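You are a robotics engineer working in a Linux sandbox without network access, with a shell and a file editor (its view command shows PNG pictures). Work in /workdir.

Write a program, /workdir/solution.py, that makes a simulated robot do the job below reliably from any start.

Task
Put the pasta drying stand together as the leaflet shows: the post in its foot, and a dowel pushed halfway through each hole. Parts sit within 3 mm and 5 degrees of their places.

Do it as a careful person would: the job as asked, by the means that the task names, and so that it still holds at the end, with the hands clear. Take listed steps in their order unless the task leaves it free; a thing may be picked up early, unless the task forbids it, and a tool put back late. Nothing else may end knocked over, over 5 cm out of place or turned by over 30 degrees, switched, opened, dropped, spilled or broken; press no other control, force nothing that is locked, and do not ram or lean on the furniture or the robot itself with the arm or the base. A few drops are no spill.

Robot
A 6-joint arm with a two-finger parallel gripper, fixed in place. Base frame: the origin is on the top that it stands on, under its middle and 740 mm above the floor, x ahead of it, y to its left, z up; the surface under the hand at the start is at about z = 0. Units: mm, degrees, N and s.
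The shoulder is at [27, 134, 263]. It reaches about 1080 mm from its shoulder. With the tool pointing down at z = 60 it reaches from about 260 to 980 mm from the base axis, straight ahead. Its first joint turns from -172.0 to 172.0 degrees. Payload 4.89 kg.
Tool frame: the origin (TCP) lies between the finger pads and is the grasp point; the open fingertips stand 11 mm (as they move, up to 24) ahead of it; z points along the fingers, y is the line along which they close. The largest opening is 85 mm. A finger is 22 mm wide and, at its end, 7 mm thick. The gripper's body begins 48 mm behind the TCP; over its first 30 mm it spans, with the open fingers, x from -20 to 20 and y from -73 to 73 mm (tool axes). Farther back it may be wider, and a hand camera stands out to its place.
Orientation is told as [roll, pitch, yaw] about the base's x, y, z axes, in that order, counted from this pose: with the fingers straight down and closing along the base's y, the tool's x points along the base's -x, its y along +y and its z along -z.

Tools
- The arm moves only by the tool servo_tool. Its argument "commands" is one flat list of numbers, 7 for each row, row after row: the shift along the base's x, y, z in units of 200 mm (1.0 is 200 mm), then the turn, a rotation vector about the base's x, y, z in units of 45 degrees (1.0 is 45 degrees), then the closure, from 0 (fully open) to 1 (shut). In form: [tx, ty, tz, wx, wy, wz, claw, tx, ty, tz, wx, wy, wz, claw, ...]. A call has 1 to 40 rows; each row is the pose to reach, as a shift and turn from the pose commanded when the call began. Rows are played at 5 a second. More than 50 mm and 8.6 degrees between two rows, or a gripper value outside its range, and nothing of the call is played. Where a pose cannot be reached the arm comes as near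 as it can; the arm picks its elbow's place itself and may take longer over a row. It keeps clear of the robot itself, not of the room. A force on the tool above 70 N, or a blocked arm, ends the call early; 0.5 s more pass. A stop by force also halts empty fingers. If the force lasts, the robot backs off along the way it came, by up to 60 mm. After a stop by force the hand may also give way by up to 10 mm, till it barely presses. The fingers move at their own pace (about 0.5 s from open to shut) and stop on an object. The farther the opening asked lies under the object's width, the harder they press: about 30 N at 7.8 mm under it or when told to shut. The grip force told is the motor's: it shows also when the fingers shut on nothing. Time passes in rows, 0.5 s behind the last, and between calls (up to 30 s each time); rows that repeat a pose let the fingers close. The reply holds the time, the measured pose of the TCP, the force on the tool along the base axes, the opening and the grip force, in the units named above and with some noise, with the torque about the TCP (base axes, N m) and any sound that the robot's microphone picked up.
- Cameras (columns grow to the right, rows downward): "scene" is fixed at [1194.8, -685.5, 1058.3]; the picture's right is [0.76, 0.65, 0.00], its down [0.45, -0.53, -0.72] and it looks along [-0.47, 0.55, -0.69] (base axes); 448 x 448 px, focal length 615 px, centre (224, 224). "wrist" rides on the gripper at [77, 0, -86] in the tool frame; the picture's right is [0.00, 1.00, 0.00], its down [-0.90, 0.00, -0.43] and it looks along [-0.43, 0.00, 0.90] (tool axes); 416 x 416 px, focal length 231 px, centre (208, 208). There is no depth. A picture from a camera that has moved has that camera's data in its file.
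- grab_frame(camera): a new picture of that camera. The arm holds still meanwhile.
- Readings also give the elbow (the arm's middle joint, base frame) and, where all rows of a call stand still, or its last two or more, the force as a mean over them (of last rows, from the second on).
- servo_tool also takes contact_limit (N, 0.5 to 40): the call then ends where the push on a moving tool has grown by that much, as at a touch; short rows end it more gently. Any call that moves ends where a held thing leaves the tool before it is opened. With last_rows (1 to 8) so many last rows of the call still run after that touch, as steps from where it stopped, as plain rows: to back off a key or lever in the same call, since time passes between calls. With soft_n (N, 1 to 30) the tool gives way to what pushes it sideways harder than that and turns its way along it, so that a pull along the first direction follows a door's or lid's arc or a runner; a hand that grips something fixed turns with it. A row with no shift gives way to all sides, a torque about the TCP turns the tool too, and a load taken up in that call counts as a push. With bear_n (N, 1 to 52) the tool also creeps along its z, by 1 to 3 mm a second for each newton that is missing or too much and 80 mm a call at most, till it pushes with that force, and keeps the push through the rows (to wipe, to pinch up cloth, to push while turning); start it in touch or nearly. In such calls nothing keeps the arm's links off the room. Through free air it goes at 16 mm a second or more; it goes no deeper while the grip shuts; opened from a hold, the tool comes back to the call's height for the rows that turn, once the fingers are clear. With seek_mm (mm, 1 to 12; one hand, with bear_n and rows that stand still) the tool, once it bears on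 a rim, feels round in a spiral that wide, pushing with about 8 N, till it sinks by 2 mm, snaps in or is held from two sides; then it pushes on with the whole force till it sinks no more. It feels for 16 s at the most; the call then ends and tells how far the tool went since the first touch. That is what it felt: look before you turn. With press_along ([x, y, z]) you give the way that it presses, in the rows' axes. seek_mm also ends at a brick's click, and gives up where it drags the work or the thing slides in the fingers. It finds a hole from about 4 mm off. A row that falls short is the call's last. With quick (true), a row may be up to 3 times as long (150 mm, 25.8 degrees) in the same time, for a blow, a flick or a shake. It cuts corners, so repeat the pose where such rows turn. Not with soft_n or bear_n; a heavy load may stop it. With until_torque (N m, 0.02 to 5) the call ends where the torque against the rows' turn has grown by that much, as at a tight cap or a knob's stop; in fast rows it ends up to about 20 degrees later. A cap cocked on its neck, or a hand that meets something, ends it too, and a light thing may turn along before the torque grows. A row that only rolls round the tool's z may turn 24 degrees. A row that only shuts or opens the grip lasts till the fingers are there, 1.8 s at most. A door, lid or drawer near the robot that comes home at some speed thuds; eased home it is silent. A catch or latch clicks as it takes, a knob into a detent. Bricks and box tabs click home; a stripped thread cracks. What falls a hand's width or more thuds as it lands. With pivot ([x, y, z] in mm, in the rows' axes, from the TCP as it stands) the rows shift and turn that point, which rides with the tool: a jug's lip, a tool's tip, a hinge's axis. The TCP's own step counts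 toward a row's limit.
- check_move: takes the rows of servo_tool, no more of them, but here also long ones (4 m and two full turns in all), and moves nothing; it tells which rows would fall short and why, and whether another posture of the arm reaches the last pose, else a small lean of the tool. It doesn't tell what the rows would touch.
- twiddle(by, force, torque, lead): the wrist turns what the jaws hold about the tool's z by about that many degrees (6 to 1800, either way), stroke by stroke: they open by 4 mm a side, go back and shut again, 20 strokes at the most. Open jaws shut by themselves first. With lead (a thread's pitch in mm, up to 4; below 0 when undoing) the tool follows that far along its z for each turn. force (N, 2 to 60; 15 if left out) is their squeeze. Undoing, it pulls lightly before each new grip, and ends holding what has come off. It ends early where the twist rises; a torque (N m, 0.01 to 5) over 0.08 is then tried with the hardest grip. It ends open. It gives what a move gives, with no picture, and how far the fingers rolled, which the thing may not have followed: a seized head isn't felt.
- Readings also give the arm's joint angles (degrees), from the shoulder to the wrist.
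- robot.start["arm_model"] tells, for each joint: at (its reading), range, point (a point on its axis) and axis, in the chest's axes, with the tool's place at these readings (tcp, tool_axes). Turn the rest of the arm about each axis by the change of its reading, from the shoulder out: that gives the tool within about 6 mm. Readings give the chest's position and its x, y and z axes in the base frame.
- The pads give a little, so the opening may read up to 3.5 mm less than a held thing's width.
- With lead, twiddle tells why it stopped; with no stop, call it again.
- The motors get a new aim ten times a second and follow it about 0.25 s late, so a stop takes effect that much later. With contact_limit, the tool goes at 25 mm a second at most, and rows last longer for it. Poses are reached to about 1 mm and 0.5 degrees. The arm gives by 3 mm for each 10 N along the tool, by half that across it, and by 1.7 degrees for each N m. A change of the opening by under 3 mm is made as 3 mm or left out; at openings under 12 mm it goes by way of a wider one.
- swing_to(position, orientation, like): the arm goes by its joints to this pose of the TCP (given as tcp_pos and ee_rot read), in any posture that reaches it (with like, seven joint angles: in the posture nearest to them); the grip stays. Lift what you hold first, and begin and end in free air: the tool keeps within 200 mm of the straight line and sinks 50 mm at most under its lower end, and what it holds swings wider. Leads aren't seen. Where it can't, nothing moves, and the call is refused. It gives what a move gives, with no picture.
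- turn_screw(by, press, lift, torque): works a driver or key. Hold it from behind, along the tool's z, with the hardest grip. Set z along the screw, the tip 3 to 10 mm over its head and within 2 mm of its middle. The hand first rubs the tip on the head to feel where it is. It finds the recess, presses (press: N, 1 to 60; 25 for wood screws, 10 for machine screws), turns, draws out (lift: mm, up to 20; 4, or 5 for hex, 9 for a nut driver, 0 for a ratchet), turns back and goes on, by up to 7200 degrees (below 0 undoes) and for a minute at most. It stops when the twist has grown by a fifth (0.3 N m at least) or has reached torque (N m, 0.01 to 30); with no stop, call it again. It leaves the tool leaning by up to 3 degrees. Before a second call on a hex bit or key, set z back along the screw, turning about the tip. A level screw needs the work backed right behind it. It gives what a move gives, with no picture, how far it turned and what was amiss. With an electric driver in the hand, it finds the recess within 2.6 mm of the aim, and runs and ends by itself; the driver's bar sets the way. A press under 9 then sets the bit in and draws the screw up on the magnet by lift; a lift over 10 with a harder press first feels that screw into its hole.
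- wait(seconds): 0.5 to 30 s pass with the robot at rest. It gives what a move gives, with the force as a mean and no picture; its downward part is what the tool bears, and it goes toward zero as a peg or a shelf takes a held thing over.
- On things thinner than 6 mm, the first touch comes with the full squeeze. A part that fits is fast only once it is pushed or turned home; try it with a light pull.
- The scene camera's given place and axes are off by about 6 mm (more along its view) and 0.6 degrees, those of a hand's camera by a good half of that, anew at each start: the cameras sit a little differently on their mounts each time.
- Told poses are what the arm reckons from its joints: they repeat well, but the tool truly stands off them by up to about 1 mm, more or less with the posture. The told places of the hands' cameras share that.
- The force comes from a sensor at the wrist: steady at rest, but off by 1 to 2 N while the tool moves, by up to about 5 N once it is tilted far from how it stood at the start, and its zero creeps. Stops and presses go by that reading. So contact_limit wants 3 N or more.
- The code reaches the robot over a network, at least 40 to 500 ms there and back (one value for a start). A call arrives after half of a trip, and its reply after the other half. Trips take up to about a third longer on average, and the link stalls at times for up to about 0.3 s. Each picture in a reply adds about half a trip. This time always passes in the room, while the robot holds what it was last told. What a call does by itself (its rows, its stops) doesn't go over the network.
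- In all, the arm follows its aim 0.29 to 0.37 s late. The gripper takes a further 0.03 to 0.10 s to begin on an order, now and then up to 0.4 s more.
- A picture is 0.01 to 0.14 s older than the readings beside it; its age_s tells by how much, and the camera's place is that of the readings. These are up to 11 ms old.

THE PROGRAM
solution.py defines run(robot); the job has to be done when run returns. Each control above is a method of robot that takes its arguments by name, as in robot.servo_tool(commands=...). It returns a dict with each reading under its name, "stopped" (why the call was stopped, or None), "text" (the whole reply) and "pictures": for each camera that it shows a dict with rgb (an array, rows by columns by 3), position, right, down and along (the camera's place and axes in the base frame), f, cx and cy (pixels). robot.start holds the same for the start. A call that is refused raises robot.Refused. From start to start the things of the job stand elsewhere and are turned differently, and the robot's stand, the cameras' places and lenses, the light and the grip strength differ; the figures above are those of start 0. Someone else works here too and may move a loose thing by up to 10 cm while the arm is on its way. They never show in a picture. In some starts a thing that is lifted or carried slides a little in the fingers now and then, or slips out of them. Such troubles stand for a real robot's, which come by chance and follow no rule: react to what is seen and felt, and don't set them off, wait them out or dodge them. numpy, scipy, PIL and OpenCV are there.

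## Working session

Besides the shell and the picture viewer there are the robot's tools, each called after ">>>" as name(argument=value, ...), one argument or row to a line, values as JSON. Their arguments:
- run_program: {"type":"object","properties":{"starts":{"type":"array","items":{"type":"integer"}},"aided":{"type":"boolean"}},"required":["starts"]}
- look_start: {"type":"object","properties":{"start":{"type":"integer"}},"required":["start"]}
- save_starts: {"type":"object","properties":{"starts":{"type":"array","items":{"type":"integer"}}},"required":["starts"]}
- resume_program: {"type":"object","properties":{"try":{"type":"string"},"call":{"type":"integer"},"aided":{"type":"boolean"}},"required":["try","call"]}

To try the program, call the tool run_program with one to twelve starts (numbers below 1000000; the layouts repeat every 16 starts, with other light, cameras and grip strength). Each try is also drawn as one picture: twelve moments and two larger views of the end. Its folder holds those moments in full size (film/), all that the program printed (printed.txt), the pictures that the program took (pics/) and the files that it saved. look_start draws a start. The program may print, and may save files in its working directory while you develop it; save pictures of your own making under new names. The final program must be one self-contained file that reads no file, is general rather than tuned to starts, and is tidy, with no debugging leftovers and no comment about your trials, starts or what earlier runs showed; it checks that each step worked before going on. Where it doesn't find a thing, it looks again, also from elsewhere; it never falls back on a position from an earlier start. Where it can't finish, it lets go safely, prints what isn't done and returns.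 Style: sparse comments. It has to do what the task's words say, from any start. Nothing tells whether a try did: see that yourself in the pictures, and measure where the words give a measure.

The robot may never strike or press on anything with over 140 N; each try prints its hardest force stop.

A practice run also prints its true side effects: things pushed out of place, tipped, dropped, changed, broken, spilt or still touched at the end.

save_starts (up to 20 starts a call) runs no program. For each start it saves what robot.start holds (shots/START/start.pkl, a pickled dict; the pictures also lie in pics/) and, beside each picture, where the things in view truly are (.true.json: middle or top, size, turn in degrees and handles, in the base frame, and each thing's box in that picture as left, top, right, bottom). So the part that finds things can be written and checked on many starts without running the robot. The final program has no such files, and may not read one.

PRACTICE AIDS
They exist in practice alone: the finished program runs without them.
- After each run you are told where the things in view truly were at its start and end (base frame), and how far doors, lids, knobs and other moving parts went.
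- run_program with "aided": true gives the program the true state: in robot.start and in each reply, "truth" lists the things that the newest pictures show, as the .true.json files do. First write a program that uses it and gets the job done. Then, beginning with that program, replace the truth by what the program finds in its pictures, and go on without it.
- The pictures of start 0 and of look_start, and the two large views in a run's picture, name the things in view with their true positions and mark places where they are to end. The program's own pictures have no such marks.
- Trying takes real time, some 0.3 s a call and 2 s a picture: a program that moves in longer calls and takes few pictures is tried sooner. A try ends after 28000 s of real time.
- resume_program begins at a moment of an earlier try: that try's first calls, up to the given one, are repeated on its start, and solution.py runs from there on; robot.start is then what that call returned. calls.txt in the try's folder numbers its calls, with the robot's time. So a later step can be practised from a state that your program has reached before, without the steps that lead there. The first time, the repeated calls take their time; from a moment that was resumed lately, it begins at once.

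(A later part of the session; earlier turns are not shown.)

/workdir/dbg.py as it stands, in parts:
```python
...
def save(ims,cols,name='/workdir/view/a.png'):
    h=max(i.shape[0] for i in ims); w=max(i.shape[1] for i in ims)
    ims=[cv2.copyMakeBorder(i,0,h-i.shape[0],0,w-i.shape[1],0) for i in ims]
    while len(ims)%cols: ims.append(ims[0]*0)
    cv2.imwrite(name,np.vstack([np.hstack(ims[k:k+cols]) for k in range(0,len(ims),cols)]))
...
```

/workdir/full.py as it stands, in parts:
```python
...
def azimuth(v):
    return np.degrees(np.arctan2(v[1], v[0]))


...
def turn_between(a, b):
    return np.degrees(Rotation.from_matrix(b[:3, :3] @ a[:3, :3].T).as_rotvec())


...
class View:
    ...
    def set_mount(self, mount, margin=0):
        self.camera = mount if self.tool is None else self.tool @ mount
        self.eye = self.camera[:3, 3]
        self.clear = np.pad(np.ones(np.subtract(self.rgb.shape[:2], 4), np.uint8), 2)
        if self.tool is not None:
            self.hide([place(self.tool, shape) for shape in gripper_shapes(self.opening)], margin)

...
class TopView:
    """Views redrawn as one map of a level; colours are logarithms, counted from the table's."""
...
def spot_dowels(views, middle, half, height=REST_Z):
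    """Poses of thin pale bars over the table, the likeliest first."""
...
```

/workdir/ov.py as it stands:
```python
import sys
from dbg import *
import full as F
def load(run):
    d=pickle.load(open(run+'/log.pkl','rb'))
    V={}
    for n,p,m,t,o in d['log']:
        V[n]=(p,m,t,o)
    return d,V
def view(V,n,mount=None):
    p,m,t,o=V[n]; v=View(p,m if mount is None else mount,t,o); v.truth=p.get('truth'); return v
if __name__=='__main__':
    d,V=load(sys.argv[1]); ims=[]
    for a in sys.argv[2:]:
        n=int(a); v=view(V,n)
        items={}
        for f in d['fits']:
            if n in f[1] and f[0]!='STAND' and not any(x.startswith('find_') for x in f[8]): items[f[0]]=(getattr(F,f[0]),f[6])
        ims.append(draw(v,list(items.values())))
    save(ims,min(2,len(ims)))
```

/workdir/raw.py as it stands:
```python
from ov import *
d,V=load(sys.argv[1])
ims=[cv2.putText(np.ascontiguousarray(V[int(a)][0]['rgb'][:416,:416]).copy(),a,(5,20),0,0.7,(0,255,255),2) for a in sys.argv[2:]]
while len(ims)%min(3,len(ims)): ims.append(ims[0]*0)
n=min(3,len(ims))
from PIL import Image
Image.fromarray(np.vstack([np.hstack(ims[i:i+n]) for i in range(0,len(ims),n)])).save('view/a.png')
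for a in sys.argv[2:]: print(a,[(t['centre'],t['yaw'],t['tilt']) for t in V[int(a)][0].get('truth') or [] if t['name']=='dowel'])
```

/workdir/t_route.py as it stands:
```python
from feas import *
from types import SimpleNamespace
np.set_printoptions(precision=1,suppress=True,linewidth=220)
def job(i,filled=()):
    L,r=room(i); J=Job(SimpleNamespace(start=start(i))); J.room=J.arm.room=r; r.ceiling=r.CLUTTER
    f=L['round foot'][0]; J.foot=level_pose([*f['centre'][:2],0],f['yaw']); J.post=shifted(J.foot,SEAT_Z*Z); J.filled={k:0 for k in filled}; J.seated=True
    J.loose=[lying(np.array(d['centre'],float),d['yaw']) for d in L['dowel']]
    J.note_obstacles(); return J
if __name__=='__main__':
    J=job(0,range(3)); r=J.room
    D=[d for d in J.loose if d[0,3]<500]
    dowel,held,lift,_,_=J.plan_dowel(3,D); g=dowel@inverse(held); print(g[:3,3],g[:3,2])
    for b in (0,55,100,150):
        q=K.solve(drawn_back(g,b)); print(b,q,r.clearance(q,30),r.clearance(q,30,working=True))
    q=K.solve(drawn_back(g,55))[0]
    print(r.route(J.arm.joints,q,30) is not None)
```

```bash
cd /workdir && python raw.py runs/033_start142 289 292 299 311 313 315 317 319 583; sed -n 409,413p runs/033_start142/out.txt | cut -c1-420; sed -n 295,305p runs/033_start142/calls.txt | cut -c1-250; ls runs/033_start142/film
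```

```text
289 [([533.0, -296.0, 224.0], 99.0, 9), ([269.0, -349.0, 21.0], 3.0, 9), ([532.0, -302.0, 200.0], 69.0, 9), ([531.0, -299.0, 176.0], -141.0, 27), ([531.0, -297.0, 152.0], -171.0, 9), ([532.0, -296.0, 128.0], 159.0, 9)]
292 [([533.0, -296.0, 224.0], 99.0, 9), ([269.0, -349.0, 21.0], 3.0, 9), ([532.0, -302.0, 200.0], 69.0, 9), ([531.0, -299.0, 176.0], -141.0, 27), ([531.0, -297.0, 152.0], -171.0, 9), ([532.0, -296.0, 128.0], 159.0, 9)]
299 [([533.0, -296.0, 224.0], 99.0, 9), ([662.0, -443.0, 228.0], 118.0, 60), ([532.0, -302.0, 200.0], 69.0, 9), ([531.0, -299.0, 176.0], -141.0, 27), ([531.0, -297.0, 152.0], -171.0, 9), ([532.0, -296.0, 128.0], 159.0, 9)]
311 [([533.0, -296.0, 224.0], 99.0, 9), ([858.0, -300.0, 9.0], 120.0, 64), ([532.0, -302.0, 200.0], 69.0, 9), ([531.0, -299.0, 176.0], -141.0, 27), ([531.0, -297.0, 152.0], -171.0, 9), ([532.0, -296.0, 128.0], 159.0, 9)]
313 [([533.0, -296.0, 224.0], 99.0, 9), ([858.0, -300.0, 9.0], 120.0, 64), ([532.0, -302.0, 200.0], 69.0, 9), ([531.0, -299.0, 176.0], -141.0, 27), ([531.0, -297.0, 152.0], -171.0, 9), ([532.0, -296.0, 128.0], 159.0, 9)]
315 [([533.0, -296.0, 224.0], 99.0, 9), ([858.0, -300.0, 9.0], 120.0, 64), ([532.0, -302.0, 200.0], 69.0, 9), ([531.0, -299.0, 176.0], -141.0, 27), ([531.0, -297.0, 152.0], -171.0, 9), ([532.0, -296.0, 128.0], 159.0, 9)]
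317 [([533.0, -296.0, 224.0], 99.0, 9), ([858.0, -300.0, 9.0], 120.0, 64), ([532.0, -302.0, 200.0], 69.0, 9), ([531.0, -299.0, 176.0], -141.0, 27), ([531.0, -297.0, 152.0], -171.0, 9), ([532.0, -296.0, 128.0], 159.0, 9)]
319 [([533.0, -296.0, 224.0], 99.0, 9), ([858.0, -300.0, 9.0], 120.0, 64), ([532.0, -302.0, 200.0], 69.0, 9), ([531.0, -299.0, 176.0], -141.0, 27), ([531.0, -297.0, 152.0], -171.0, 9), ([532.0, -296.0, 128.0], 159.0, 9)]
583 [([534.0, -291.0, 224.0], 100.0, 8), ([455.0, -207.0, 242.0], 132.0, 56), ([534.0, -298.0, 200.0], 70.0, 9), ([534.0, -297.0, 176.0], -140.0, 28), ([536.0, -296.0, 152.0], -170.0, 8), ([533.0, -295.0, 128.0], 160.0, 9)]
  !! the dowel has shifted in the fingers
> let_go [] #299 712s
  #300 STOP stopped in row 12: the held thing left the tool; the commanded pose is now the measured one ['tcp_pos: [852.5, -292.9, 314.3]', 'ft_force: [-0.6, -1.3, -0.9]', 'grip_width: 0.0', 'joint angles: [-34.8, 61.7, 0.0, 14.7, 67.3, 71.1, 158.4]', 'heard: thud', 'stopped in row 12: the held thing left the tool; the commanded pose is now the measured one']
  #302 STOP stopped in row 18: the force on the tool changed by as much as was asked; the commanded pose now lies on the row's line, as far along as the tool got ['tcp_pos: [852.5, -293.1, 38.1]', 'ft_force: [-0.6, -0.5, 0.1]', 'grip_width: 0.0', 'joint angles: [-34.9, 67.3, 0.0, 44.8, 102.9, 71.0, 158.4]', "stopped in row 18: the force on the tool changed by as much as was asked; the commanded pose now lies on the r
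  > release [24.0] #302 729s
295 641.9 s servo_tool
296 644.8 s servo_tool
297 654.0 s servo_tool
298 662.6 s servo_tool
299 662.9 s grab_frame
300 667.7 s servo_tool
301 676.6 s servo_tool
302 680.9 s servo_tool
303 682.5 s servo_tool
304 684.2 s servo_tool
305 686.1 s servo_tool
00_0s.png
01_47s.png
02_94s.png
03_160s.png
04_258s.png
05_364s.png
06_568s.png
07_742s.png
08_923s.png
09_1137s.png
10_1334s.png
11_1597s.png
```

View /workdir/view/a.png

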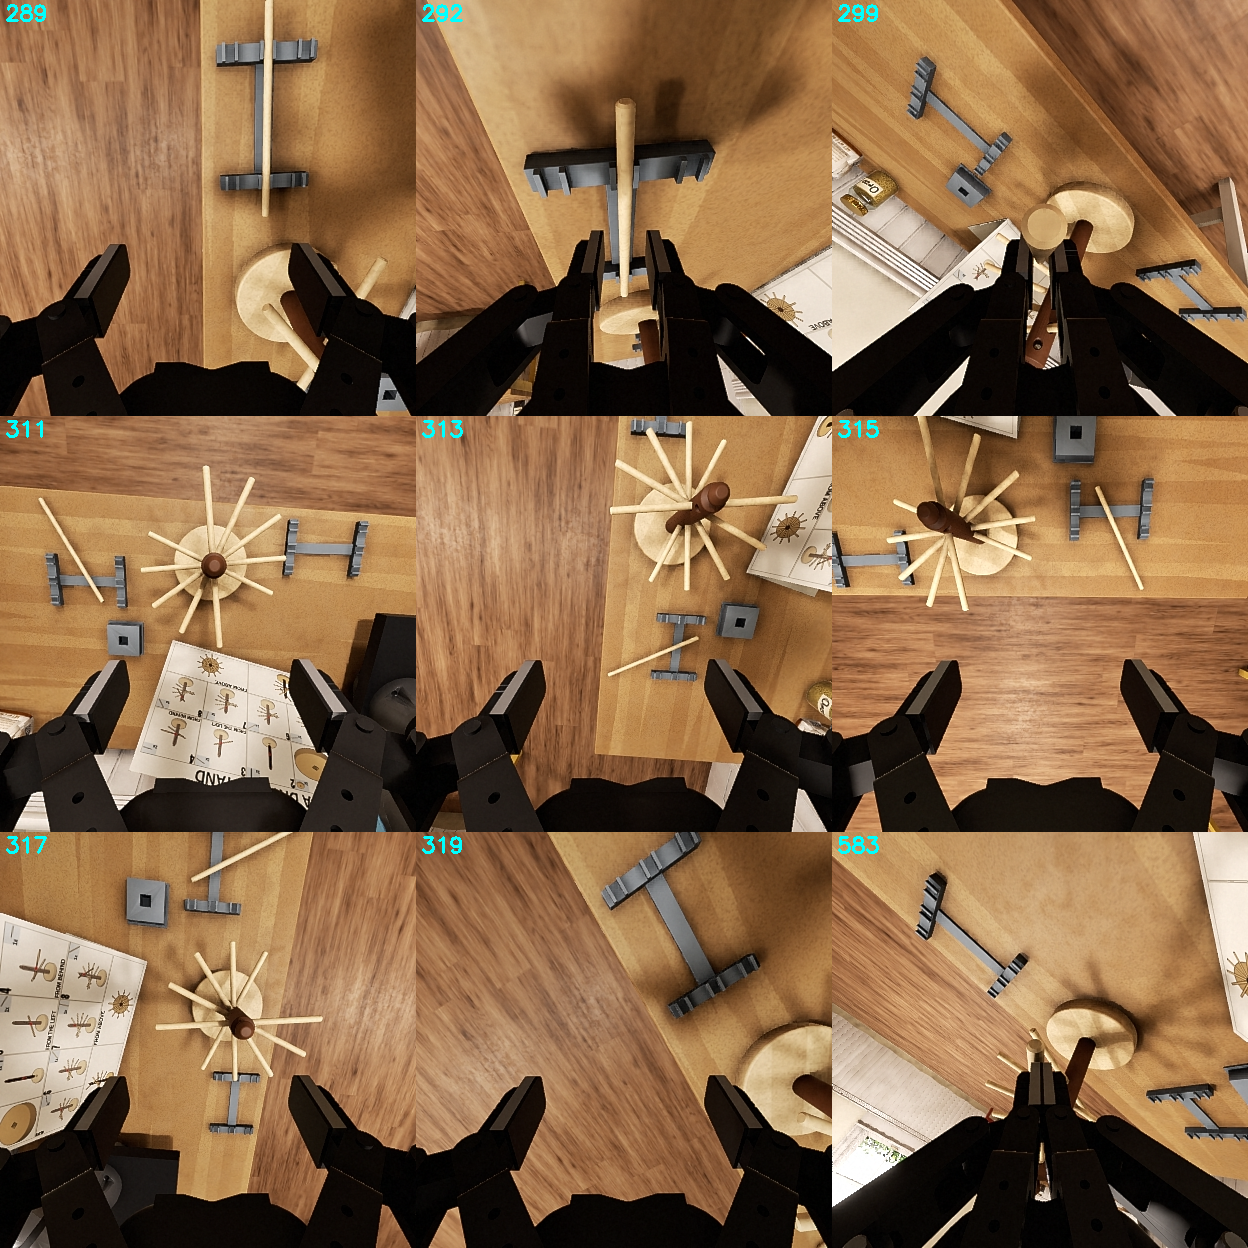

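```bash
cd /workdir && sed -n 560,686p runs/033_start142/out.txt | grep -v "plan_dowel\|look_round" | cut -c1-210 | head -100
```

```text
    fit DOWEL_SIDES [439, 441] share 0.70 moved [-0.  -0.3  0.1] [-0.  -0.  -0.1] ERR [-0.1 -0.2 -0.3] yaw -166.5/68.6 true 69.0 tilt 90.1 true 9
    = {0: -1.2, 1: 0.2, 2: -0.5, 3: -0.2, 4: 1.0}
  > measure_dowel [4] #441 1179s
    fit DOWEL_SIDES [439, 441] share 0.78 moved [-0.   0.3 -0. ] [0. 0. 0.] ERR [ 0.2 -0.1 -0.4] yaw -165.1/98.7 true 99.0 tilt 90.0 true 9
    = {0: -1.2, 1: 0.2, 2: -0.5, 3: -0.2, 4: 1.0}
> fill_hole [5] #441 1179s
  > insert_dowel [5] #441 1179s
    > take_dowel [5] #441 1179s
      > locate_dowel [5] #441 1179s
        !! no loose dowel was found within reach
      !! no loose dowel was found within reach
    !! no loose dowel was found within reach
  !! no loose dowel was found within reach
> let_go [] #471 1273s
> fill_hole [5] #471 1273s
  > insert_dowel [5] #471 1273s
    > take_dowel [5] #471 1273s
      > locate_dowel [5] #471 1273s
        !! no loose dowel was found within reach
      !! no loose dowel was found within reach
    !! no loose dowel was found within reach
  !! no loose dowel was found within reach
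> let_go [] #502 1369s
> fill_hole [5] #502 1369s
  > insert_dowel [5] #502 1369s
    > take_dowel [5] #502 1369s
      > locate_dowel [5] #502 1369s
          = [ 245.7 -424.8    5. ] ((180, -12), 35) draw [0. 0. 2.]
        find_dowels [506] 
        !! no loose dowel was found within reach
      !! no loose dowel was found within reach
    !! no loose dowel was found within reach
  !! no loose dowel was found within reach
> let_go [] #535 1460s
> fill_hole [5] #535 1460s
  > insert_dowel [5] #535 1460s
    > take_dowel [5] #535 1460s
      > locate_dowel [5] #535 1460s
          = [ 248.2 -424.8    5. ] ((180, -24), 35) draw [0. 0. 2.]
        find_dowels [548] 
          = [ 853.2 -297.3   21. ] ((0, 24), 35) draw [0. 0. 2.]
        find_dowels [560] [ 853.5 -295.    21. ]ERR [-4.5  5.  12. ] yaw
          = [ 853.5 -295.    21. ] ((180, -24), 130) draw [0. 0. 2.]
      fit DOWEL_SIDES [563] share 0.69 moved [ 0.   3.3 -0. ] [0.  0.  0.4] ERR [-1.7  6.7 12. ] yaw -149.4/-59.4 true 120.0 tilt 90.0 true 64
      > take [10.0] #563 1546s
        #564 [ 832.1 -226.7   66.8] F [0.9 1.3 2.6] w 24.3 T [0.04, 0.12, -0.05]
        #565 [ 832.  -242.9   36.2] F [1.4 1.4 3.4] w 24.3 T [0.06, 0.1, -0.07]
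        #566 [ 832.  -243.4   36.2] F [1.1 1.2 3.3] w 9.7 T [0.03, 0.13, -0.05]
        #567 [ 832.  -243.6  110.4] F [1.  1.1 1.9] w 9.7 T [0.07, 0.16, -0.06]
    > aim [5, 180, -24] #567 1556s
      > look_at_held_dowel [] #569 1567s
        fit HELD_DOWEL [569] share 0.40 moved [0.  0.2 1.2] [-1.1 -1.8 -0. ] ERR [ 0.1  8.3 12.9] yaw -141.5/-49.7 true 129.0 tilt 90.8 true 54
        fit HELD_DOWEL [569] share 0.34 moved [ 0.  -0.4  1.5] [-0.7 -3.7 -0. ] ERR [-2.4 10.9 14.8] yaw -136.7/-49.3 true 129.0 tilt 88.9 true 54
        fit HELD_DOWEL [569] share 0.56 moved [ 0.  -0.5  1.3] [-0.6 -2.9 -0. ] ERR [ 2.3  4.8 14.3] yaw -138.8/-49.7 true 129.0 tilt 89.6 true 54
        fit HELD_DOWEL [569] share 0.31 moved [ 0.   0.1 -1.8] [-1.1 -2.1 -0. ] ERR [-6.9 16.8 13.4] yaw -140.8/-49.6 true 129.0 tilt 90.5 true 54
        fit HELD_DOWEL [569] share 0.36 moved [ 0.  -0.8  0.3] [-0.1 -3.6 -0. ] ERR [ 3.9  2.1 15.3] yaw -137.1/-50.0 true 129.0 tilt 88.7 true 54
        fit HELD_DOWEL [569] share 0.35 moved [ 0.  -0.3 -0.2] [-0.7 -0.4 -0. ] ERR [-0.8  9.2 14.6] yaw -137.5/-49.5 true 129.0 tilt 89.1 true 54
        fit HELD_DOWEL [569] share 0.41 moved [ 0.  -0.2  0.8] [-0.8 -0.8 -0. ] ERR [-2.7 11.7 14.8] yaw -136.5/-49.2 true 129.0 tilt 88.8 true 54
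        fit HELD_DOWEL [569] share 0.58 moved [ 0.  -0.5  1.2] [-0.6  0.1 -0. ] ERR [ 2.3  4.8 14.3] yaw -138.8/-49.8 true 129.0 tilt 89.6 true 54
        fit HELD_DOWEL [569] share 0.34 moved [ 0.  -0.3 -1.1] [-0.8 -1.2 -0. ] ERR [-6.3 16.1 15. ] yaw -135.5/-49.0 true 129.0 tilt 88.4 true 54
        fit HELD_DOWEL [569] share 0.57 moved [ 0.  -0.5 -2.9] [-0.6  0.1 -0. ] ERR [ 2.3  4.9 14.5] yaw -138.8/-49.8 true 129.0 tilt 89.6 true 54
        fit HELD_DOWEL [569] share 0.64 moved [ 0.  -0.1  0.6] [-1.1  1.6  0. ] ERR [-2.5  7.6  8.2] yaw -156.8/-52.4 true 129.0 tilt 96.6 true 54
        fit HELD_DOWEL [569] share 0.41 moved [0.  0.6 0.4] [-0.8  1.4  0. ] ERR [-4.6 11.2  8.6] yaw -156.3/-52.6 true 129.0 tilt 96.3 true 54
        fit HELD_DOWEL [569] share 0.61 moved [ 0.  -0.1 -3.2] [-1.1  1.5  0. ] ERR [-2.5  7.4  7.9] yaw -156.6/-52.3 true 129.0 tilt 96.5 true 54
        fit HELD_DOWEL [569] share 0.29 moved [ 0.   0.6 -0.2] [-0.8  1.1  0. ] ERR [-7.3 14.9  9.2] yaw -155.6/-52.4 true 129.0 tilt 96.0 true 54
        fit HELD_DOWEL [569] share 0.37 moved [ 0.   0.6 -3. ] [-0.8  1.8  0. ] ERR [0.3 4.3 7. ] yaw -157.2/-52.7 true 129.0 tilt 96.6 true 54
        fit HELD_DOWEL [569] share 0.38 moved [ 0.   0.1 -2.9] [-1.2  1.9 -0. ] ERR [-1.7 12.  14.9] yaw -135.8/-48.7 true 129.0 tilt 88.7 true 54
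        fit HELD_DOWEL [569] share 0.38 moved [ 0.  -0.4  0.7] [-0.6  2.5 -0. ] ERR [-3.  11.5 14.7] yaw -137.1/-49.5 true 129.0 tilt 88.9 true 54
        fit HELD_DOWEL [569] share 0.61 moved [0.  0.1 1.5] [-1.   2.7 -0. ] ERR [ 3.2  5.3 14.2] yaw -137.8/-49.2 true 129.0 tilt 89.4 true 54
        fit HELD_DOWEL [569] share 0.35 moved [ 0.  -0.4 -1.2] [-0.7  1.9 -0. ] ERR [-6.5 16.1 15. ] yaw -135.7/-49.2 true 129.0 tilt 88.4 true 54
        fit HELD_DOWEL [569] share 0.52 moved [-0.   0.6 -1.1] [-1.6 -1.  -0. ] ERR [ 6.1  5.8 17.4] yaw -128.6/-47.2 true 129.0 tilt 86.2 true 54
        fit HELD_DOWEL [569] share 0.65 moved [-0.  -0.1  0.6] [-1.1 -1.4  0. ] ERR [-2.5  7.6  8.2] yaw -156.8/-52.4 true 129.0 tilt 96.6 true 54
        fit HELD_DOWEL [569] share 0.41 moved [0.  0.6 0.4] [-0.8 -1.6  0. ] ERR [-4.7 11.2  8.6] yaw -156.3/-52.6 true 129.0 tilt 96.3 true 54
        fit HELD_DOWEL [569] share 0.56 moved [ 0.   0.6 -0.5] [-0.8 -1.3  0. ] ERR [-0.5  5.6  7.4] yaw -157.1/-52.7 true 129.0 tilt 96.6 true 54
        fit HELD_DOWEL [569] share 0.47 moved [ 0.  -0.5  1. ] [-1.2 -1.8  0. ] ERR [-7.2 13.5  9.4] yaw -155.9/-52.0 true 129.0 tilt 96.3 true 54
        fit HELD_DOWEL [569] share 0.60 moved [ 0.  -0.3 -2. ] [-1.1 -1.2  0. ] ERR [0.5 3.2 7.2] yaw -157.3/-52.4 true 129.0 tilt 96.8 true 54
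        fit HELD_DOWEL [569] share 0.23 moved [-0.  -0.5  1. ] [-0.4 -0.5 -0. ] ERR [ 1.2  9.8 20.3] yaw -120.7/-46.9 true 129.0 tilt 82.5 true 54
        fit HELD_DOWEL [569] share 0.41 moved [-0.  -0.5  2.6] [-0.4 -0.3 -0. ] ERR [-0.4 11.3 19.6] yaw -121.2/-46.9 true 129.0 tilt 82.8 true 54
        fit HELD_DOWEL [569] share 0.53 moved [-0.  -0.6  3.5] [-0.5  2.  -0. ] ERR [ 5.   4.2 18.7] yaw -126.3/-47.8 true 129.0 tilt 84.8 true 54
        fit HELD_DOWEL [569] share 0.34 moved [-0.  -0.5 -0.1] [-0.4 -0.4 -0. ] ERR [-4.9 16.4 19.2] yaw -121.0/-46.9 true 129.0 tilt 82.7 true 54
        fit HELD_DOWEL [569] share 0.50 moved [-0.  -0.6 -0.2] [-0.4  0.5 -0. ] ERR [ 5.7  4.5 20.5] yaw -123.0/-47.2 true 129.0 tilt 83.5 true 54
      fit SEATED_POST [569] share 0.89 moved [ 0.   0.6 -0.3] [ 0.1 -0.   0. ] ERR [-0.2  0.2 -0.8] yaw -21.3/-23.5 true 159.0 tilt 0.1 true 0
    > push [-24, -24, 130.0] #570 1572s
      #571 [ 407.  -129.3  268.6] F [1.3 1.7 2.6] w 9.7 T [0.07, 0.19, -0.09]
      #572 [ 408.  -129.   268.6] F [1.1 1.6 2.8] w 9.7 T [0.09, 0.18, -0.1]
      #573 [ 413.3 -136.1  268.6] F [0.8 1.7 2.7] w 9.7 T [0.12, 0.13, -0.05]
      #574 [ 419.7 -144.6  267.7] F [1.4 1.6 2.5] w 9.7 T [0.08, 0.24, -0.14]
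      #575 [ 426.9 -151.7  267.3] F [0.8 1.6 2.6] w 9.7 T [0.1, 0.13, -0.03]
      #576 [ 431.6 -159.7  268.9] F [-1.8  5.7  7.9] w 9.7 T [0.07, 0.32, -0.13]
      #577 [ 426.3 -152.3  267.6] F [1.4 1.  2.5] w 9.7 T [0.22, 0.23, -0.13]
      = 6.0
    #578 STOP stopped in row 4: the held thing left the tool; the commanded pose is now the measured one ['tcp_pos: [417.8, -140.2, 258.2]', 'ft_force: [2.3, 0.9, 5.5]', 'grip_width: 0.0', 'joint angles: [-20.3
    > check_stand [5] #578 1595s
      fit DISC [581] share 0.92 moved [3.6 0.9 0. ] [0. 0. 0.] ERR [ 0.9 -0.7 -0.2] yaw -20.5/-42.7 true -20.0 tilt 0.0 true 0
      fit DISC [581] share 0.92 moved [-0. -0.  0.] [0. 0. 0.] ERR [ 0.9 -0.7 -0.2] yaw -20.5/-42.8 true -20.0 tilt 0.0 true 0
      fit SEATED_POST [581] share 0.75 moved [-0. -0. -0.] [ 0. -0. -0.] ERR [ 0.8 -0.8 -0.5] yaw -21.4/-108.7 true 160.0 tilt 0.0 true 0
      fit STAND [581] share 0.83 moved [ 0. -0.  0.] [0.  0.  1.1] ERR [ 0.8 -0.8 -0.5] yaw -20.3/-93.4 true 160.0 tilt 0.0 true 0
    > aim [5, 180, -24] #581 1607s
      > look_at_held_dowel [] #583 1617s
```

```bash
cd /workdir && grep -n -B14 -A32 "left the tool" runs/033_start135/out.txt | cut -c1-260 | head -60
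```

```text
362-    > take_dowel [5] #283 656s
363-      > locate_dowel [5] #283 656s
364-        > plan_dowel [5] #284 657s
365-          = [354.  278.9  21. ] ((0, 0), 130) draw [0. 0. 2.]
366-        find_dowels [286] [353.9 278.   21. ]ERR [-0.1  1.   0. ] yaw
367-        > plan_dowel [5] #286 665s
368-          = [353.9 278.   21. ] ((0, 0), 130) draw [0. 0. 2.]
369-      fit DOWEL_SIDES [290] share 0.94 moved [-0.   0.4 -0.1] [-0.  -0.  -0.1] ERR [-0.2  0.6 -0. ] yaw 164.5/164.5 true 165.0 tilt 90.0 true 9
370-      > take [10.0] #290 677s
371-        #291 [420.4 259.   66.4] F [ 0.3 -0.1  0.6] w 24.4 T [-0.02, -0.05, -0.02]
372-        #292 [406.8 262.8  34.8] F [0.3 0.2 0.7] w 24.4 T [0.0, -0.04, -0.03]
373-        #293 [406.8 262.8  34.7] F [0.3 0.3 0.9] w 9.7 T [-0.06, -0.03, -0.01]
374-        #294 [405.7 263.4 109.2] F [-0.1  0.2 -0.1] w 9.7 T [-0.02, -0.01, -0.06]
375-    > aim [5, 0, 0] #294 687s
376:      #296 STOP stopped in row 9: the held thing left the tool; the commanded pose is now the measured one ['tcp_pos: [574.5, 273.9, 299.5]', 'ft_force: [-0.2, 0.1, 0.9]', 'grip_width: 0.0', 'joint angles: [17.8, 23.0, 0.0, 81.3, 87.8, 97.4, 22.7]', 'heard
377:      !! the arm was stopped on its way (stopped in row 9: the held thing left the tool; the commanded pose is now the measured one)
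378:    !! the arm was stopped on its way (stopped in row 9: the held thing left the tool; the commanded pose is now the measured one)
379:  !! the arm was stopped on its way (stopped in row 9: the held thing left the tool; the commanded pose is now the measured one)
380-> let_go [] #296 703s
381-  > release [14.0] #296 703s
382-> fill_hole [5] #298 706s
383-  > insert_dowel [5] #298 706s
384-    > take_dowel [5] #298 706s
385-      > locate_dowel [5] #298 706s
386-        > plan_dowel [5] #299 707s
387-          = [353.9 278.   21. ] ((0, 0), 130) draw [0. 0. 2.]
388-        find_dowels [301] [544.6 274.9   5. ]ERR [ 1.6  0.9 -0. ] yaw
389-        > plan_dowel [5] #301 713s
390-          = [544.6 274.9   5. ] ((180, 0), 35) draw [0. 0. 2.]
391-      fit DOWEL_SIDES [305] share 1.00 moved [0.  0.9 0.1] [ 0.  -0.  -0.2] ERR [1.4 0.1 0.1] yaw 167.9/167.8 true -12.0 tilt 90.0 true 8
392-      > take [10.0] #305 721s
393-        #306 [530.7 276.5  60.4] F [ 0.4 -0.3  0.6] w 23.9 T [0.06, -0.03, -0.02]
394-        #307 [524.2 278.4  25.9] F [ 0.3 -0.1  0.4] w 23.9 T [0.03, 0.0, -0.01]
395-        #308 [524.2 278.4  25.9] F [ 0.4 -0.1  0.3] w 10.1 T [0.01, 0.03, -0.01]
396-        #309 [524.2 278.3 100.8] F [-0.  -0.1 -0.1] w 10.1 T [0.01, 0.01, -0.04]
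397-    > aim [5, 180, 0] #309 730s
398-      > look_at_held_dowel [] #311 748s
399-        fit HELD_DOWEL [311] share 0.91 moved [-0.   0.3  0. ] [ 0.1 -0.8  0. ] ERR [ 0.2 -0.2 -0. ] yaw -109.0/75.6 true -104.0 tilt 91.2 true 5
400-      fit SEATED_POST [311] share 0.80 moved [ 0.  -0.2  0.6] [0. 0. 0.] ERR [-0.2  0.6  0.1] yaw 105.7/-74.2 true -74.0 tilt 0.3 true 0
401-    > push [0, -24, 30] #312 751s
402-      #313 [ 529.5 -112.7  274.1] F [ 0.8 -0.7 -0.5] w 10.1 T [0.13, 0.06, 0.02]
403-      #314 [ 529.5 -112.7  274.1] F [ 0.8 -0.7 -0.5] w 10.1 T [0.12, 0.03, 0.02]
404-      #315 [ 531.4 -102.6  273.6] F [ 0.6 -0.8 -0.3] w 10.1 T [0.15, 0.05, 0.03]
405-      #316 [534.6 -93.2 273.6] F [ 0.5 -0.8  0.1] w 10.1 T [0.12, 0.03, 0.02]
406-      #317 [537.6 -83.3 273.5] F [ 0.7 -0.8  1.2] w 10.1 T [0.18, 0.04, 0.0]
407-      #318 [538.9 -72.8 272.7] F [ 0.4 -0.9 -0.9] w 10.1 T [0.12, 0.0, 0.02]
408-      #319 [542.  -64.1 272.4] F [ 0.4 -0.4 -0.9] w 10.1 T [0.04, 0.03, 0.01]
409-      #320 [544.7 -51.7 272.2] F [ 0.6 -0.1 -0.8] w 10.1 T [0.0, 0.04, 0.01]
410-      #321 [542.9 -60.8 269. ] F [ 0.7  0.  -0.7] w 10.1 T [-0.02, 0.07, 0.02]
411-      = 30.0
```

```bash
cd /workdir && cat > t_slide.py <<'EOF'
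from ov import *
import glob
for run in sorted(sum([glob.glob('/workdir/runs/%s*'%a) for a in sys.argv[1:]],[])):
    try: d,V=load(run)
    except Exception: continue
    G={}
    for f in d['fits']:
        if f[0] in('HELD_DOWEL','HELD_POST'): G.setdefault((f[0],f[1][0]),[]).append(f)
    s=''
    for (name,n),fs in G.items():
        b=max(fs,key=lambda f:f[7]); T0=fs[0][2]; tool=V[n][2]
        tr=[t['centre'] for t in V[n][0].get('truth') or [] if t['name']==('dowel' if name=='HELD_DOWEL' else 'drilled post')]
        if not tr: continue
        c=min(tr,key=lambda c:np.linalg.norm(c-T0[:3,3]))
        e=(c-T0[:3,3])@T0[:3,:3]; rot=turn_between(T0,b[6])@T0[:3,:3]
        if np.linalg.norm(e)>2.2 or abs(rot[1])>2.5: s+='\n    %s #%d true shift %s fit rot %s share %.2f'%(name,n,e.round(1),rot.round(1),b[7])
    print(run[14:],len(G),s)
EOF
python t_slide.py 025 026 027 028 029 030 031 032 033 | cut -c1-120
```

```text
025_start71 3 
025_start73 8 
    HELD_DOWEL #93 true shift [-0.2 -0.4 -2.4] fit rot [ 0.1 -0.4  0. ] share 0.82
    HELD_DOWEL #155 true shift [ 1.2 -0.5 -0.7] fit rot [-0.2 -3.9 -0. ] share 0.20
    HELD_DOWEL #175 true shift [-0.2  0.5 -0.1] fit rot [-0.2 -3.5 -0. ] share 0.20
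    HELD_DOWEL #195 true shift [0.5 0.3 0.3] fit rot [-0.2 -4.1 -0. ] share 0.20
025_start78 10 
    HELD_DOWEL #133 true shift [-1.2  0.3 -2.2] fit rot [ 0.1 -0.1  0. ] share 0.97
    HELD_DOWEL #306 true shift [-0.6 -0.  -2.7] fit rot [ 0.1 -0.4  0. ] share 0.92
025_start82 24 
    HELD_DOWEL #93 true shift [ 0.6 -0.2  7.6] fit rot [0.1 0.  0. ] share 0.82
    HELD_DOWEL #98 true shift [ 1.1 -0.1  6.9] fit rot [-0.   1.1  0. ] share 0.80
    HELD_DOWEL #103 true shift [-0.8 -0.4  2.8] fit rot [-0.   0.4 -0. ] share 0.89
    HELD_DOWEL #108 true shift [-1.6  0.3  5.3] fit rot [ 0.   1.5 -0. ] share 0.85
    HELD_DOWEL #132 true shift [0.8 0.5 4.4] fit rot [ 0.1 -0.   0. ] share 0.81
    HELD_DOWEL #137 true shift [0.1 0.2 5. ] fit rot [-0.2 -0.4 -0. ] share 0.88
    HELD_DOWEL #142 true shift [-0.7  0.3  9.5] fit rot [0.1 2.8 0. ] share 0.83
    HELD_DOWEL #147 true shift [-0.2  0.7 -2.1] fit rot [ 0.1 -1.   0. ] share 0.95
    HELD_DOWEL #172 true shift [ 0.7 -0.7  2.2] fit rot [-0.   2.4 -0. ] share 0.88
    HELD_DOWEL #177 true shift [-0.8  0.1  3.7] fit rot [-0.1 -0.1  0. ] share 0.95
    HELD_DOWEL #182 true shift [-0.8 -0.1  5. ] fit rot [0.2 0.  0. ] share 0.94
    HELD_DOWEL #187 true shift [-0.7 -0.3  5.6] fit rot [-0.2 -0.  -0. ] share 0.88
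    HELD_DOWEL #206 true shift [2.2 0.4 0.8] fit rot [ 0.1 -1.1  0. ] share 0.94
    HELD_DOWEL #211 true shift [0.4 0.1 4.4] fit rot [-0.2 -1.9 -0. ] share 0.88
    HELD_DOWEL #216 true shift [ 0.2  0.  13.3] fit rot [0.2 2.  0. ] share 0.80
    HELD_DOWEL #221 true shift [-0.7 -0.2  5.5] fit rot [ 0.  -0.8  0. ] share 0.81
    HELD_DOWEL #226 true shift [-0.6 -0.1  3.5] fit rot [-0.2 -0.8 -0. ] share 0.88
027_start80 2 
027_start87 2 
027_start90 2 
    HELD_DOWEL #101 true shift [ 0.9 -0.1 -2.6] fit rot [-0.  0. -0.] share 0.97
027_start98 2 
028_start80 12 
028_start87 14 
    HELD_DOWEL #180 true shift [ 2.3 -0.4  0.4] fit rot [ 0.1 -4.1  0. ] share 0.91
    HELD_DOWEL #187 true shift [-1.7 -0.1  4. ] fit rot [-0.  -1.1  0. ] share 0.91
    HELD_DOWEL #194 true shift [-2.7 -0.5  5.5] fit rot [-0.  -0.5 -0. ] share 0.91
    HELD_DOWEL #199 true shift [-2.7  0.2  7.2] fit rot [-0.1  2.5  0. ] share 0.94
    HELD_DOWEL #204 true shift [0.1 0.1 4.4] fit rot [0.  0.3 0. ] share 0.93
    HELD_DOWEL #230 true shift [-1.6 -0.3  3.3] fit rot [-0.  -0.6  0. ] share 0.89
    HELD_DOWEL #237 true shift [-2.7 -0.3  5. ] fit rot [ 0.  -0.3  0. ] share 0.93
    HELD_DOWEL #287 true shift [ 2.9 -0.1  0.6] fit rot [-0. -3. -0.] share 0.86
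028_start90 12 
    HELD_DOWEL #166 true shift [ 0.7 -0.5 -3.2] fit rot [ 0.1 -0.2  0. ] share 0.87
    HELD_DOWEL #270 true shift [ 0.1  0.  -2.6] fit rot [ 0.  -0.2  0. ] share 0.67
028_start98 10 
    HELD_DOWEL #246 true shift [ 0.3 -0.5 -0.2] fit rot [ 0.1 -2.6  0. ] share 0.95
    HELD_DOWEL #253 true shift [-2.6 -0.5  4.8] fit rot [-0.  -0.8  0. ] share 0.93
    HELD_DOWEL #260 true shift [-3.7  0.   7.2] fit rot [-0.  -0.2  0. ] share 0.92
029_start103 4 
029_start106 12 
    HELD_DOWEL #228 true shift [0.9 0.2 2.3] fit rot [-0.  2.  0.] share 0.81
029_start110 12 
029_start114 19 
    HELD_DOWEL #77 true shift [2.  0.2 1.3] fit rot [-0.  -2.4  0. ] share 0.93
    HELD_DOWEL #131 true shift [1.1 0.1 0.3] fit rot [-0.1  2.8 -0. ] share 0.92
030_start119 8 
    HELD_DOWEL #127 true shift [-0.1  0.4 -0.4] fit rot [ 0.2 -7.2 -0. ] share 0.75
    HELD_DOWEL #132 true shift [-3.2 -0.2  0.6] fit rot [-0.1  5.1 -0. ] share 0.84
030_start120 64 
030_start122 6 
030_start130 9 
    HELD_DOWEL #281 true shift [0.7 0.5 0.6] fit rot [-0.1 -2.9  0. ] share 0.80
    HELD_DOWEL #293 true shift [-0.6  0.4  0.7] fit rot [-0.1 -2.6  0. ] share 0.80
    HELD_DOWEL #298 true shift [-1.6  0.8  0.8] fit rot [ 0.3  5.2 -0. ] share 0.78
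031_start120 11 
    HELD_POST #65 true shift [-0.1 -1.  -2.2] fit rot [-0.6  0.1  0.9] share 0.72
031_start129 0 
031_start131 9 
    HELD_POST #79 true shift [-0.1 -1.8 -1.7] fit rot [ 0.5  0.1 -2.1] share 0.83
031_start132 8 
032_start133 8 
    HELD_DOWEL #220 true shift [ 2.6 -0.1  0.3] fit rot [ 0.1 -4.3 -0. ] share 0.89
032_start134 8 
032_start137 8 
    HELD_POST #58 true shift [ 0.4  1.9 -1.4] fit rot [ 0.6 -0.4  3.2] share 0.72
032_start145 8 
    HELD_POST #45 true shift [-2.   0.8 -1.6] fit rot [-0.2  0.2  3.2] share 0.81
033_start135 8 
    HELD_DOWEL #176 true shift [ 3.1  0.2 -0.4] fit rot [ 0.2 -2.4 -0. ] share 0.92
033_start139 15 
    HELD_DOWEL #63 true shift [ 0.7 -1.1 -0.7] fit rot [-0.1 -7.1  0. ] share 0.72
    HELD_DOWEL #77 true shift [-2.9  0.8  0.4] fit rot [-0.   7.2 -0. ] share 0.77
    HELD_DOWEL #90 true shift [ 1.6 -0.8 -0.7] fit rot [-0.  -7.4  0. ] share 0.74
    HELD_DOWEL #104 true shift [-0.5  0.7 -0.6] fit rot [-0.   5.8 -0. ] share 0.88
    HELD_DOWEL #118 true shift [ 4.7 -0.7 -0.6] fit rot [-0. -3.  0.] share 0.82
033_start140 8 
    HELD_DOWEL #237 true shift [ 1.5 -0.6  1.2] fit rot [ 0.2  3.4 -0. ] share 0.89
033_start141 8 
033_start142 10 
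    HELD_POST #62 true shift [ 0.1 -0.3 -4.9] fit rot [ 1.4 -0.3  1.4] share 0.78
    HELD_DOWEL #186 true shift [-1.7 -0.2  0.5] fit rot [-0.  -2.9 -0. ] share 0.93
    HELD_DOWEL #299 true shift [22.6 -0.  -3.2] fit rot [-1.5 -4.5  0. ] share 0.42
    HELD_DOWEL #569 true shift [12.3  1.5  8.1] fit rot [-1.1  4.6 -0.1] share 0.65
    HELD_DOWEL #583 true shift [ 4.2 -3.  67.7] fit rot [ 0.1 -3.6 -0. ] share 0.53
033_start143 8 
    HELD_DOWEL #271 true shift [ 2.4 -0.1  0.3] fit rot [ 0.1  2.3 -0. ] share 0.96
033_start144 9 
    HELD_DOWEL #251 true shift [ 4.3 -0.5 -0.4] fit rot [-0.1  4.8 -0. ] share 0.93
033_start146 9 
    HELD_POST #42 true shift [ 0.2  2.3 -1.4] fit rot [ 1.7 -0.6  1.4] share 0.75
```

```bash
cd /workdir && cat > t_sd.py <<'EOF'
from ov import *
d,V=load(sys.argv[1]); ns=sorted(V)
foot=np.array([533,-296,0.])
sets=[[311,313,315,317],[322,324,326,328],[333,335,337,339]]
import full
for s in sets:
    vs=[view(V,n) for n in s]
    for v in vs: v.set_mount(V[s[0]][1],14)
    for z in (21,5):
        top=TopView(vs,foot,850,2.5,z)
        print(s,z,[ (T[:3,3].round(),round(azimuth(T[:3,2]))) for T in spot_dowels(vs,foot,850,z)])
    for v in vs: print('   single',[ (T[:3,3].round(),round(azimuth(T[:3,2]))) for T in spot_dowels([v],foot,850,10)])
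vs=[view(V,n) for n in sets[0]]
top=TopView(vs,foot,850,2.5,5)
im=np.clip(np.exp(top.colour+vs[0].table)-10,0,255).astype(np.uint8)
from PIL import Image
Image.fromarray(im[::-1]).resize((1100,1100)).save('view/a.png')
EOF
python t_sd.py runs/033_start142
```

```text
[311, 313, 315, 317] 21 [(array([ 856., -301.,   21.]), 120)]
[311, 313, 315, 317] 5 [(array([ 858., -304.,    5.]), 120), (array([ 250., -424.,    5.]), 178)]
   single [(array([ 858., -304.,   10.]), 120), (array([ 500., -136.,   10.]), 98), (array([ 246., -424.,   10.]), 178), (array([ 873., -431.,   10.]), 0), (array([ 623., -224.,   10.]), 40)]
   single [(array([ 858., -298.,   10.]), 120), (array([ 530., -258.,   10.]), 6), (array([ 458., -286.,   10.]), 36), (array([ 476., -194.,   10.]), 98)]
   single [(array([ 858., -304.,   10.]), 120), (array([ 436., -311.,   10.]), 36), (array([ 430., -351.,   10.]), 70), (array([ 473., -408.,   10.]), 102)]
   single [(array([ 326., -344.,   10.]), 6), (array([ 856., -301.,   10.]), 118), (array([ 518., -478.,   10.]), 102), (array([ 438., -498.,   10.]), 70), (array([ 223., -421.,   10.]), 0)]
[322, 324, 326, 328] 21 [(array([ 853., -301.,   21.]), 120)]
[322, 324, 326, 328] 5 [(array([ 863., -298.,    5.]), 120)]
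   single [(array([ 858., -301.,   10.]), 120), (array([ 708., -251.,   10.]), 8), (array([528., -81.,  10.]), 98), (array([ 696., -156.,   10.]), 38), (array([ 573., -216.,   10.]), 68)]
   single [(array([ 858., -306.,   10.]), 122), (array([ 563., -198.,   10.]), 42), (array([ 466., -256.,   10.]), 6), (array([ 963., -434.,   10.]), 0)]
   single [(array([ 858., -301.,   10.]), 120), (array([1046., -431.,   10.]), 0), (array([ 540., -231.,   10.]), 40), (array([ 476., -411.,   10.]), 102), (array([ 430., -351.,   10.]), 70), (array([ 530., -274.,   10.]), 6)]
   single [(array([ 483., -156.,   10.]), 98), (array([ 633., -206.,   10.]), 42)]
[333, 335, 337, 339] 21 [(array([ 853., -304.,   21.]), 120)]
[333, 335, 337, 339] 5 [(array([ 858., -301.,    5.]), 120)]
   single [(array([ 858., -301.,   10.]), 118), (array([ 508., -268.,   10.]), 6), (array([ 750., -241.,   10.]), 2)]
   single [(array([ 858., -298.,   10.]), 120), (array([ 436., -178.,   10.]), 96), (array([ 463., -354.,   10.]), 102), (array([ 498., -266.,   10.]), 36)]
   single [(array([ 858., -301.,   10.]), 120), (array([ 453., -286.,   10.]), 36), (array([ 626., -154.,   10.]), 38), (array([ 283., -426.,   10.]), 0), (array([ 498., -386.,   10.]), 98), (array([ 600., -246.,   10.]), 10)]
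   single [(array([ 320., -341.,   10.]), 8), (array([ 436., -491.,   10.]), 66), (array([ 528., -476.,   10.]), 102), (array([ 856., -306.,   10.]), 118), (array([ 473., -138.,   10.]), 98), (array([ 248., -421.,   10.]), 178)]
```

View /workdir/view/a.png

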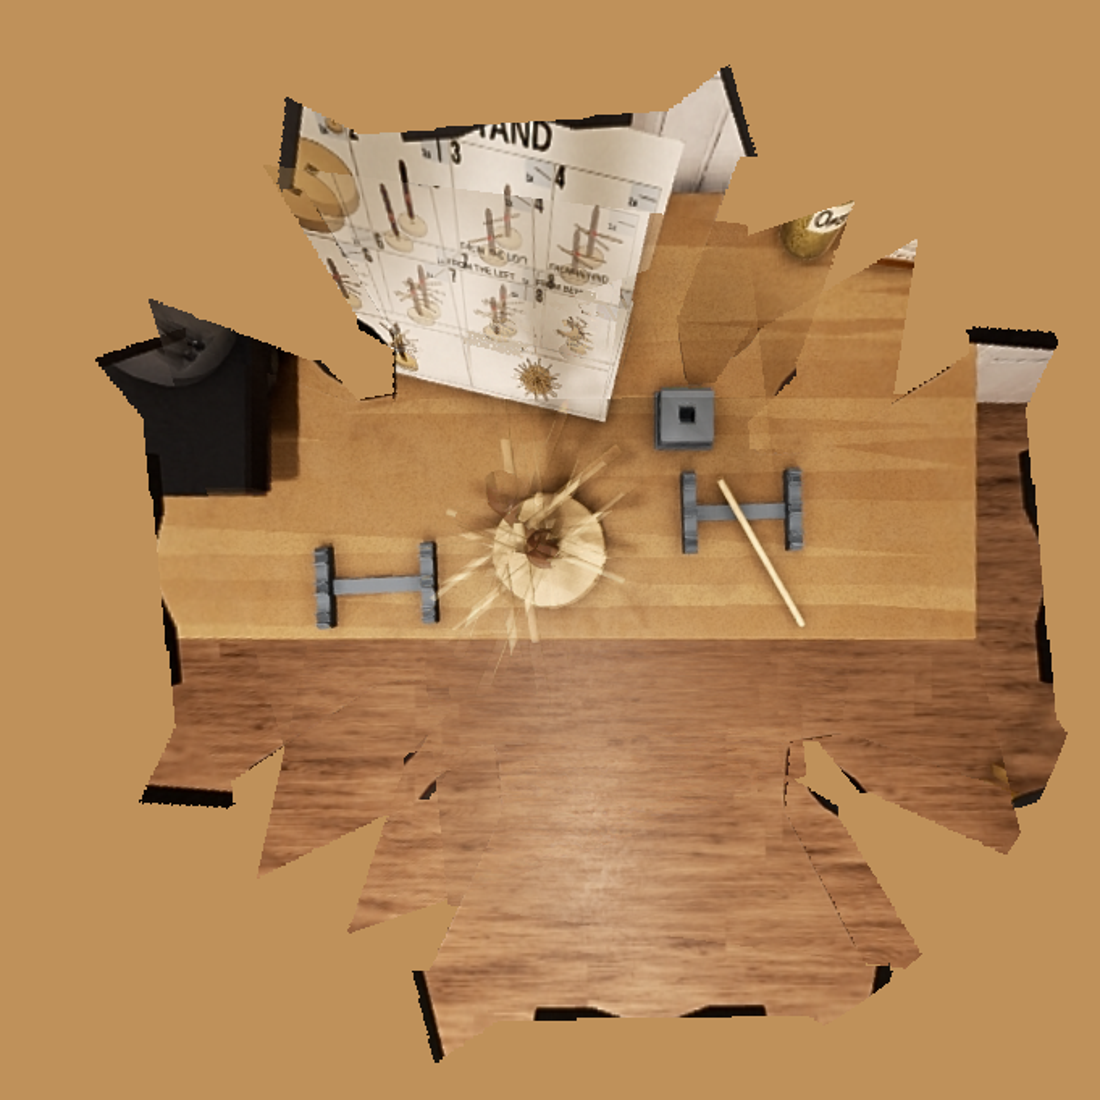

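```bash
cd /workdir && cat sim.py
```

```text
import sys,time,itertools
from feas import *
from t_route import job
import full as F
from scipy.spatial.transform import Rotation
np.set_printoptions(precision=0,suppress=True,linewidth=220)
class V:
    def __init__(s,a): s.tool=a.tool
    def hide(s,*a): pass
    log=None
    def without(s,*a): return s
    def sample(s,*a): return 0,False
    def pixels(s,*a): return 0
    def without(s,*a): return s
    def set_mount(s,*a): pass
def play(self,poses,learn=.5,**o):
    poses=list(poses); q=self.kin.solve(poses); S['rows']+=len(poses)
    if np.isnan(q).any(): print('   NAN in play',[f.function for f in __import__('inspect').stack(0)[1:4]]); q=q[~np.isnan(q).any(1)]
    if len(q)==0: return False
    T=poses[-1]; self.goal=T
    self.reply=dict(self.reply,**{'tcp_pos':T[:3,3],'ee_rot':Rotation.from_matrix(T[:3,:3]@DOWN).as_euler('xyz',degrees=True),'joint angles':np.insert(q[-1],2,0),'grip_width':max(self.opening,9.6),'stopped':None,'ft_force':[0,0,0]})
    return True
S=dict(rows=0)
Arm.play=play; Arm.look=lambda s:V(s)
F.fit=lambda m,v,T,*a,**k:(T,1.0); F.shows_hole=lambda *a:True; F.find_ends=lambda *a:(0,1.0)
for i in map(int,sys.argv[1:]):
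    J=job(i); t=time.time(); S['rows']=0; J.arm.room.random=np.random.default_rng(int(time.time()))
    if i in(10,14):
        r=np.linalg.norm((place(J.room.leaflet,LEAFLET_TOP)-K.base)[:,:2],axis=1).min(); J.room.leaflet=shifted(J.room.leaflet,{10:16,14:68}[i]*J.room.leaflet[:3,1])
    ALL=list(J.loose); F.find_dowels=lambda v,m,h:[T for T in ALL if np.linalg.norm(T[:3,3]-m)<150 and not any(np.linalg.norm((T-U)[:3,3])<5 for U in used)]
    F.spot_dowels=lambda *a:[T for T in ALL if not any(np.linalg.norm((T-U)[:3,3])<5 for U in used)]
    used=[]; out=[]; td=Job.take_dowel
    def take(k):
        r=td(J,k); S['last']=r; return r
    J.take_dowel=take
    for k in range(len(ALL)):
        ok=J.persist('d%d'%k,J.fill_hole,k,tries=3)
        if ok: used.append(S['last'][0]); out.append('%s/%d'%(S['last'][2],S['last'][3]))
        else: out.append('FAIL')
    print("  dowels done %.0fs"%(time.time()-t),flush=True)
    bad=[]
    for q in (0,90):
      P=J.post; J.post=turned(P,q*Z,J.foot[:3,3])
      for k in list(J.filled):
        for off in (3,-3):
            J.filled[k]=off; J.note_obstacles()
            try:
                J.centre_dowel(k); J.filled[k] and bad.append((q,k,off,J.filled[k]))
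            except Trouble as e: print('   nudge',q,k,off,e)
            J.filled[k]=0
      J.post=P
    print('  no nudge',bad)
    P=J.post
    for a in (0,90,180,270): J.post=turned(P,2*heading(a),J.foot[:3,3]); J.persist('straighten',J.straighten_post,tries=2)
    J.post=P; J.persist('finish',J.finish,tries=2)
    print('L',i,*out,'rows',S['rows'],'%.0fs'%(time.time()-t),flush=True)
```

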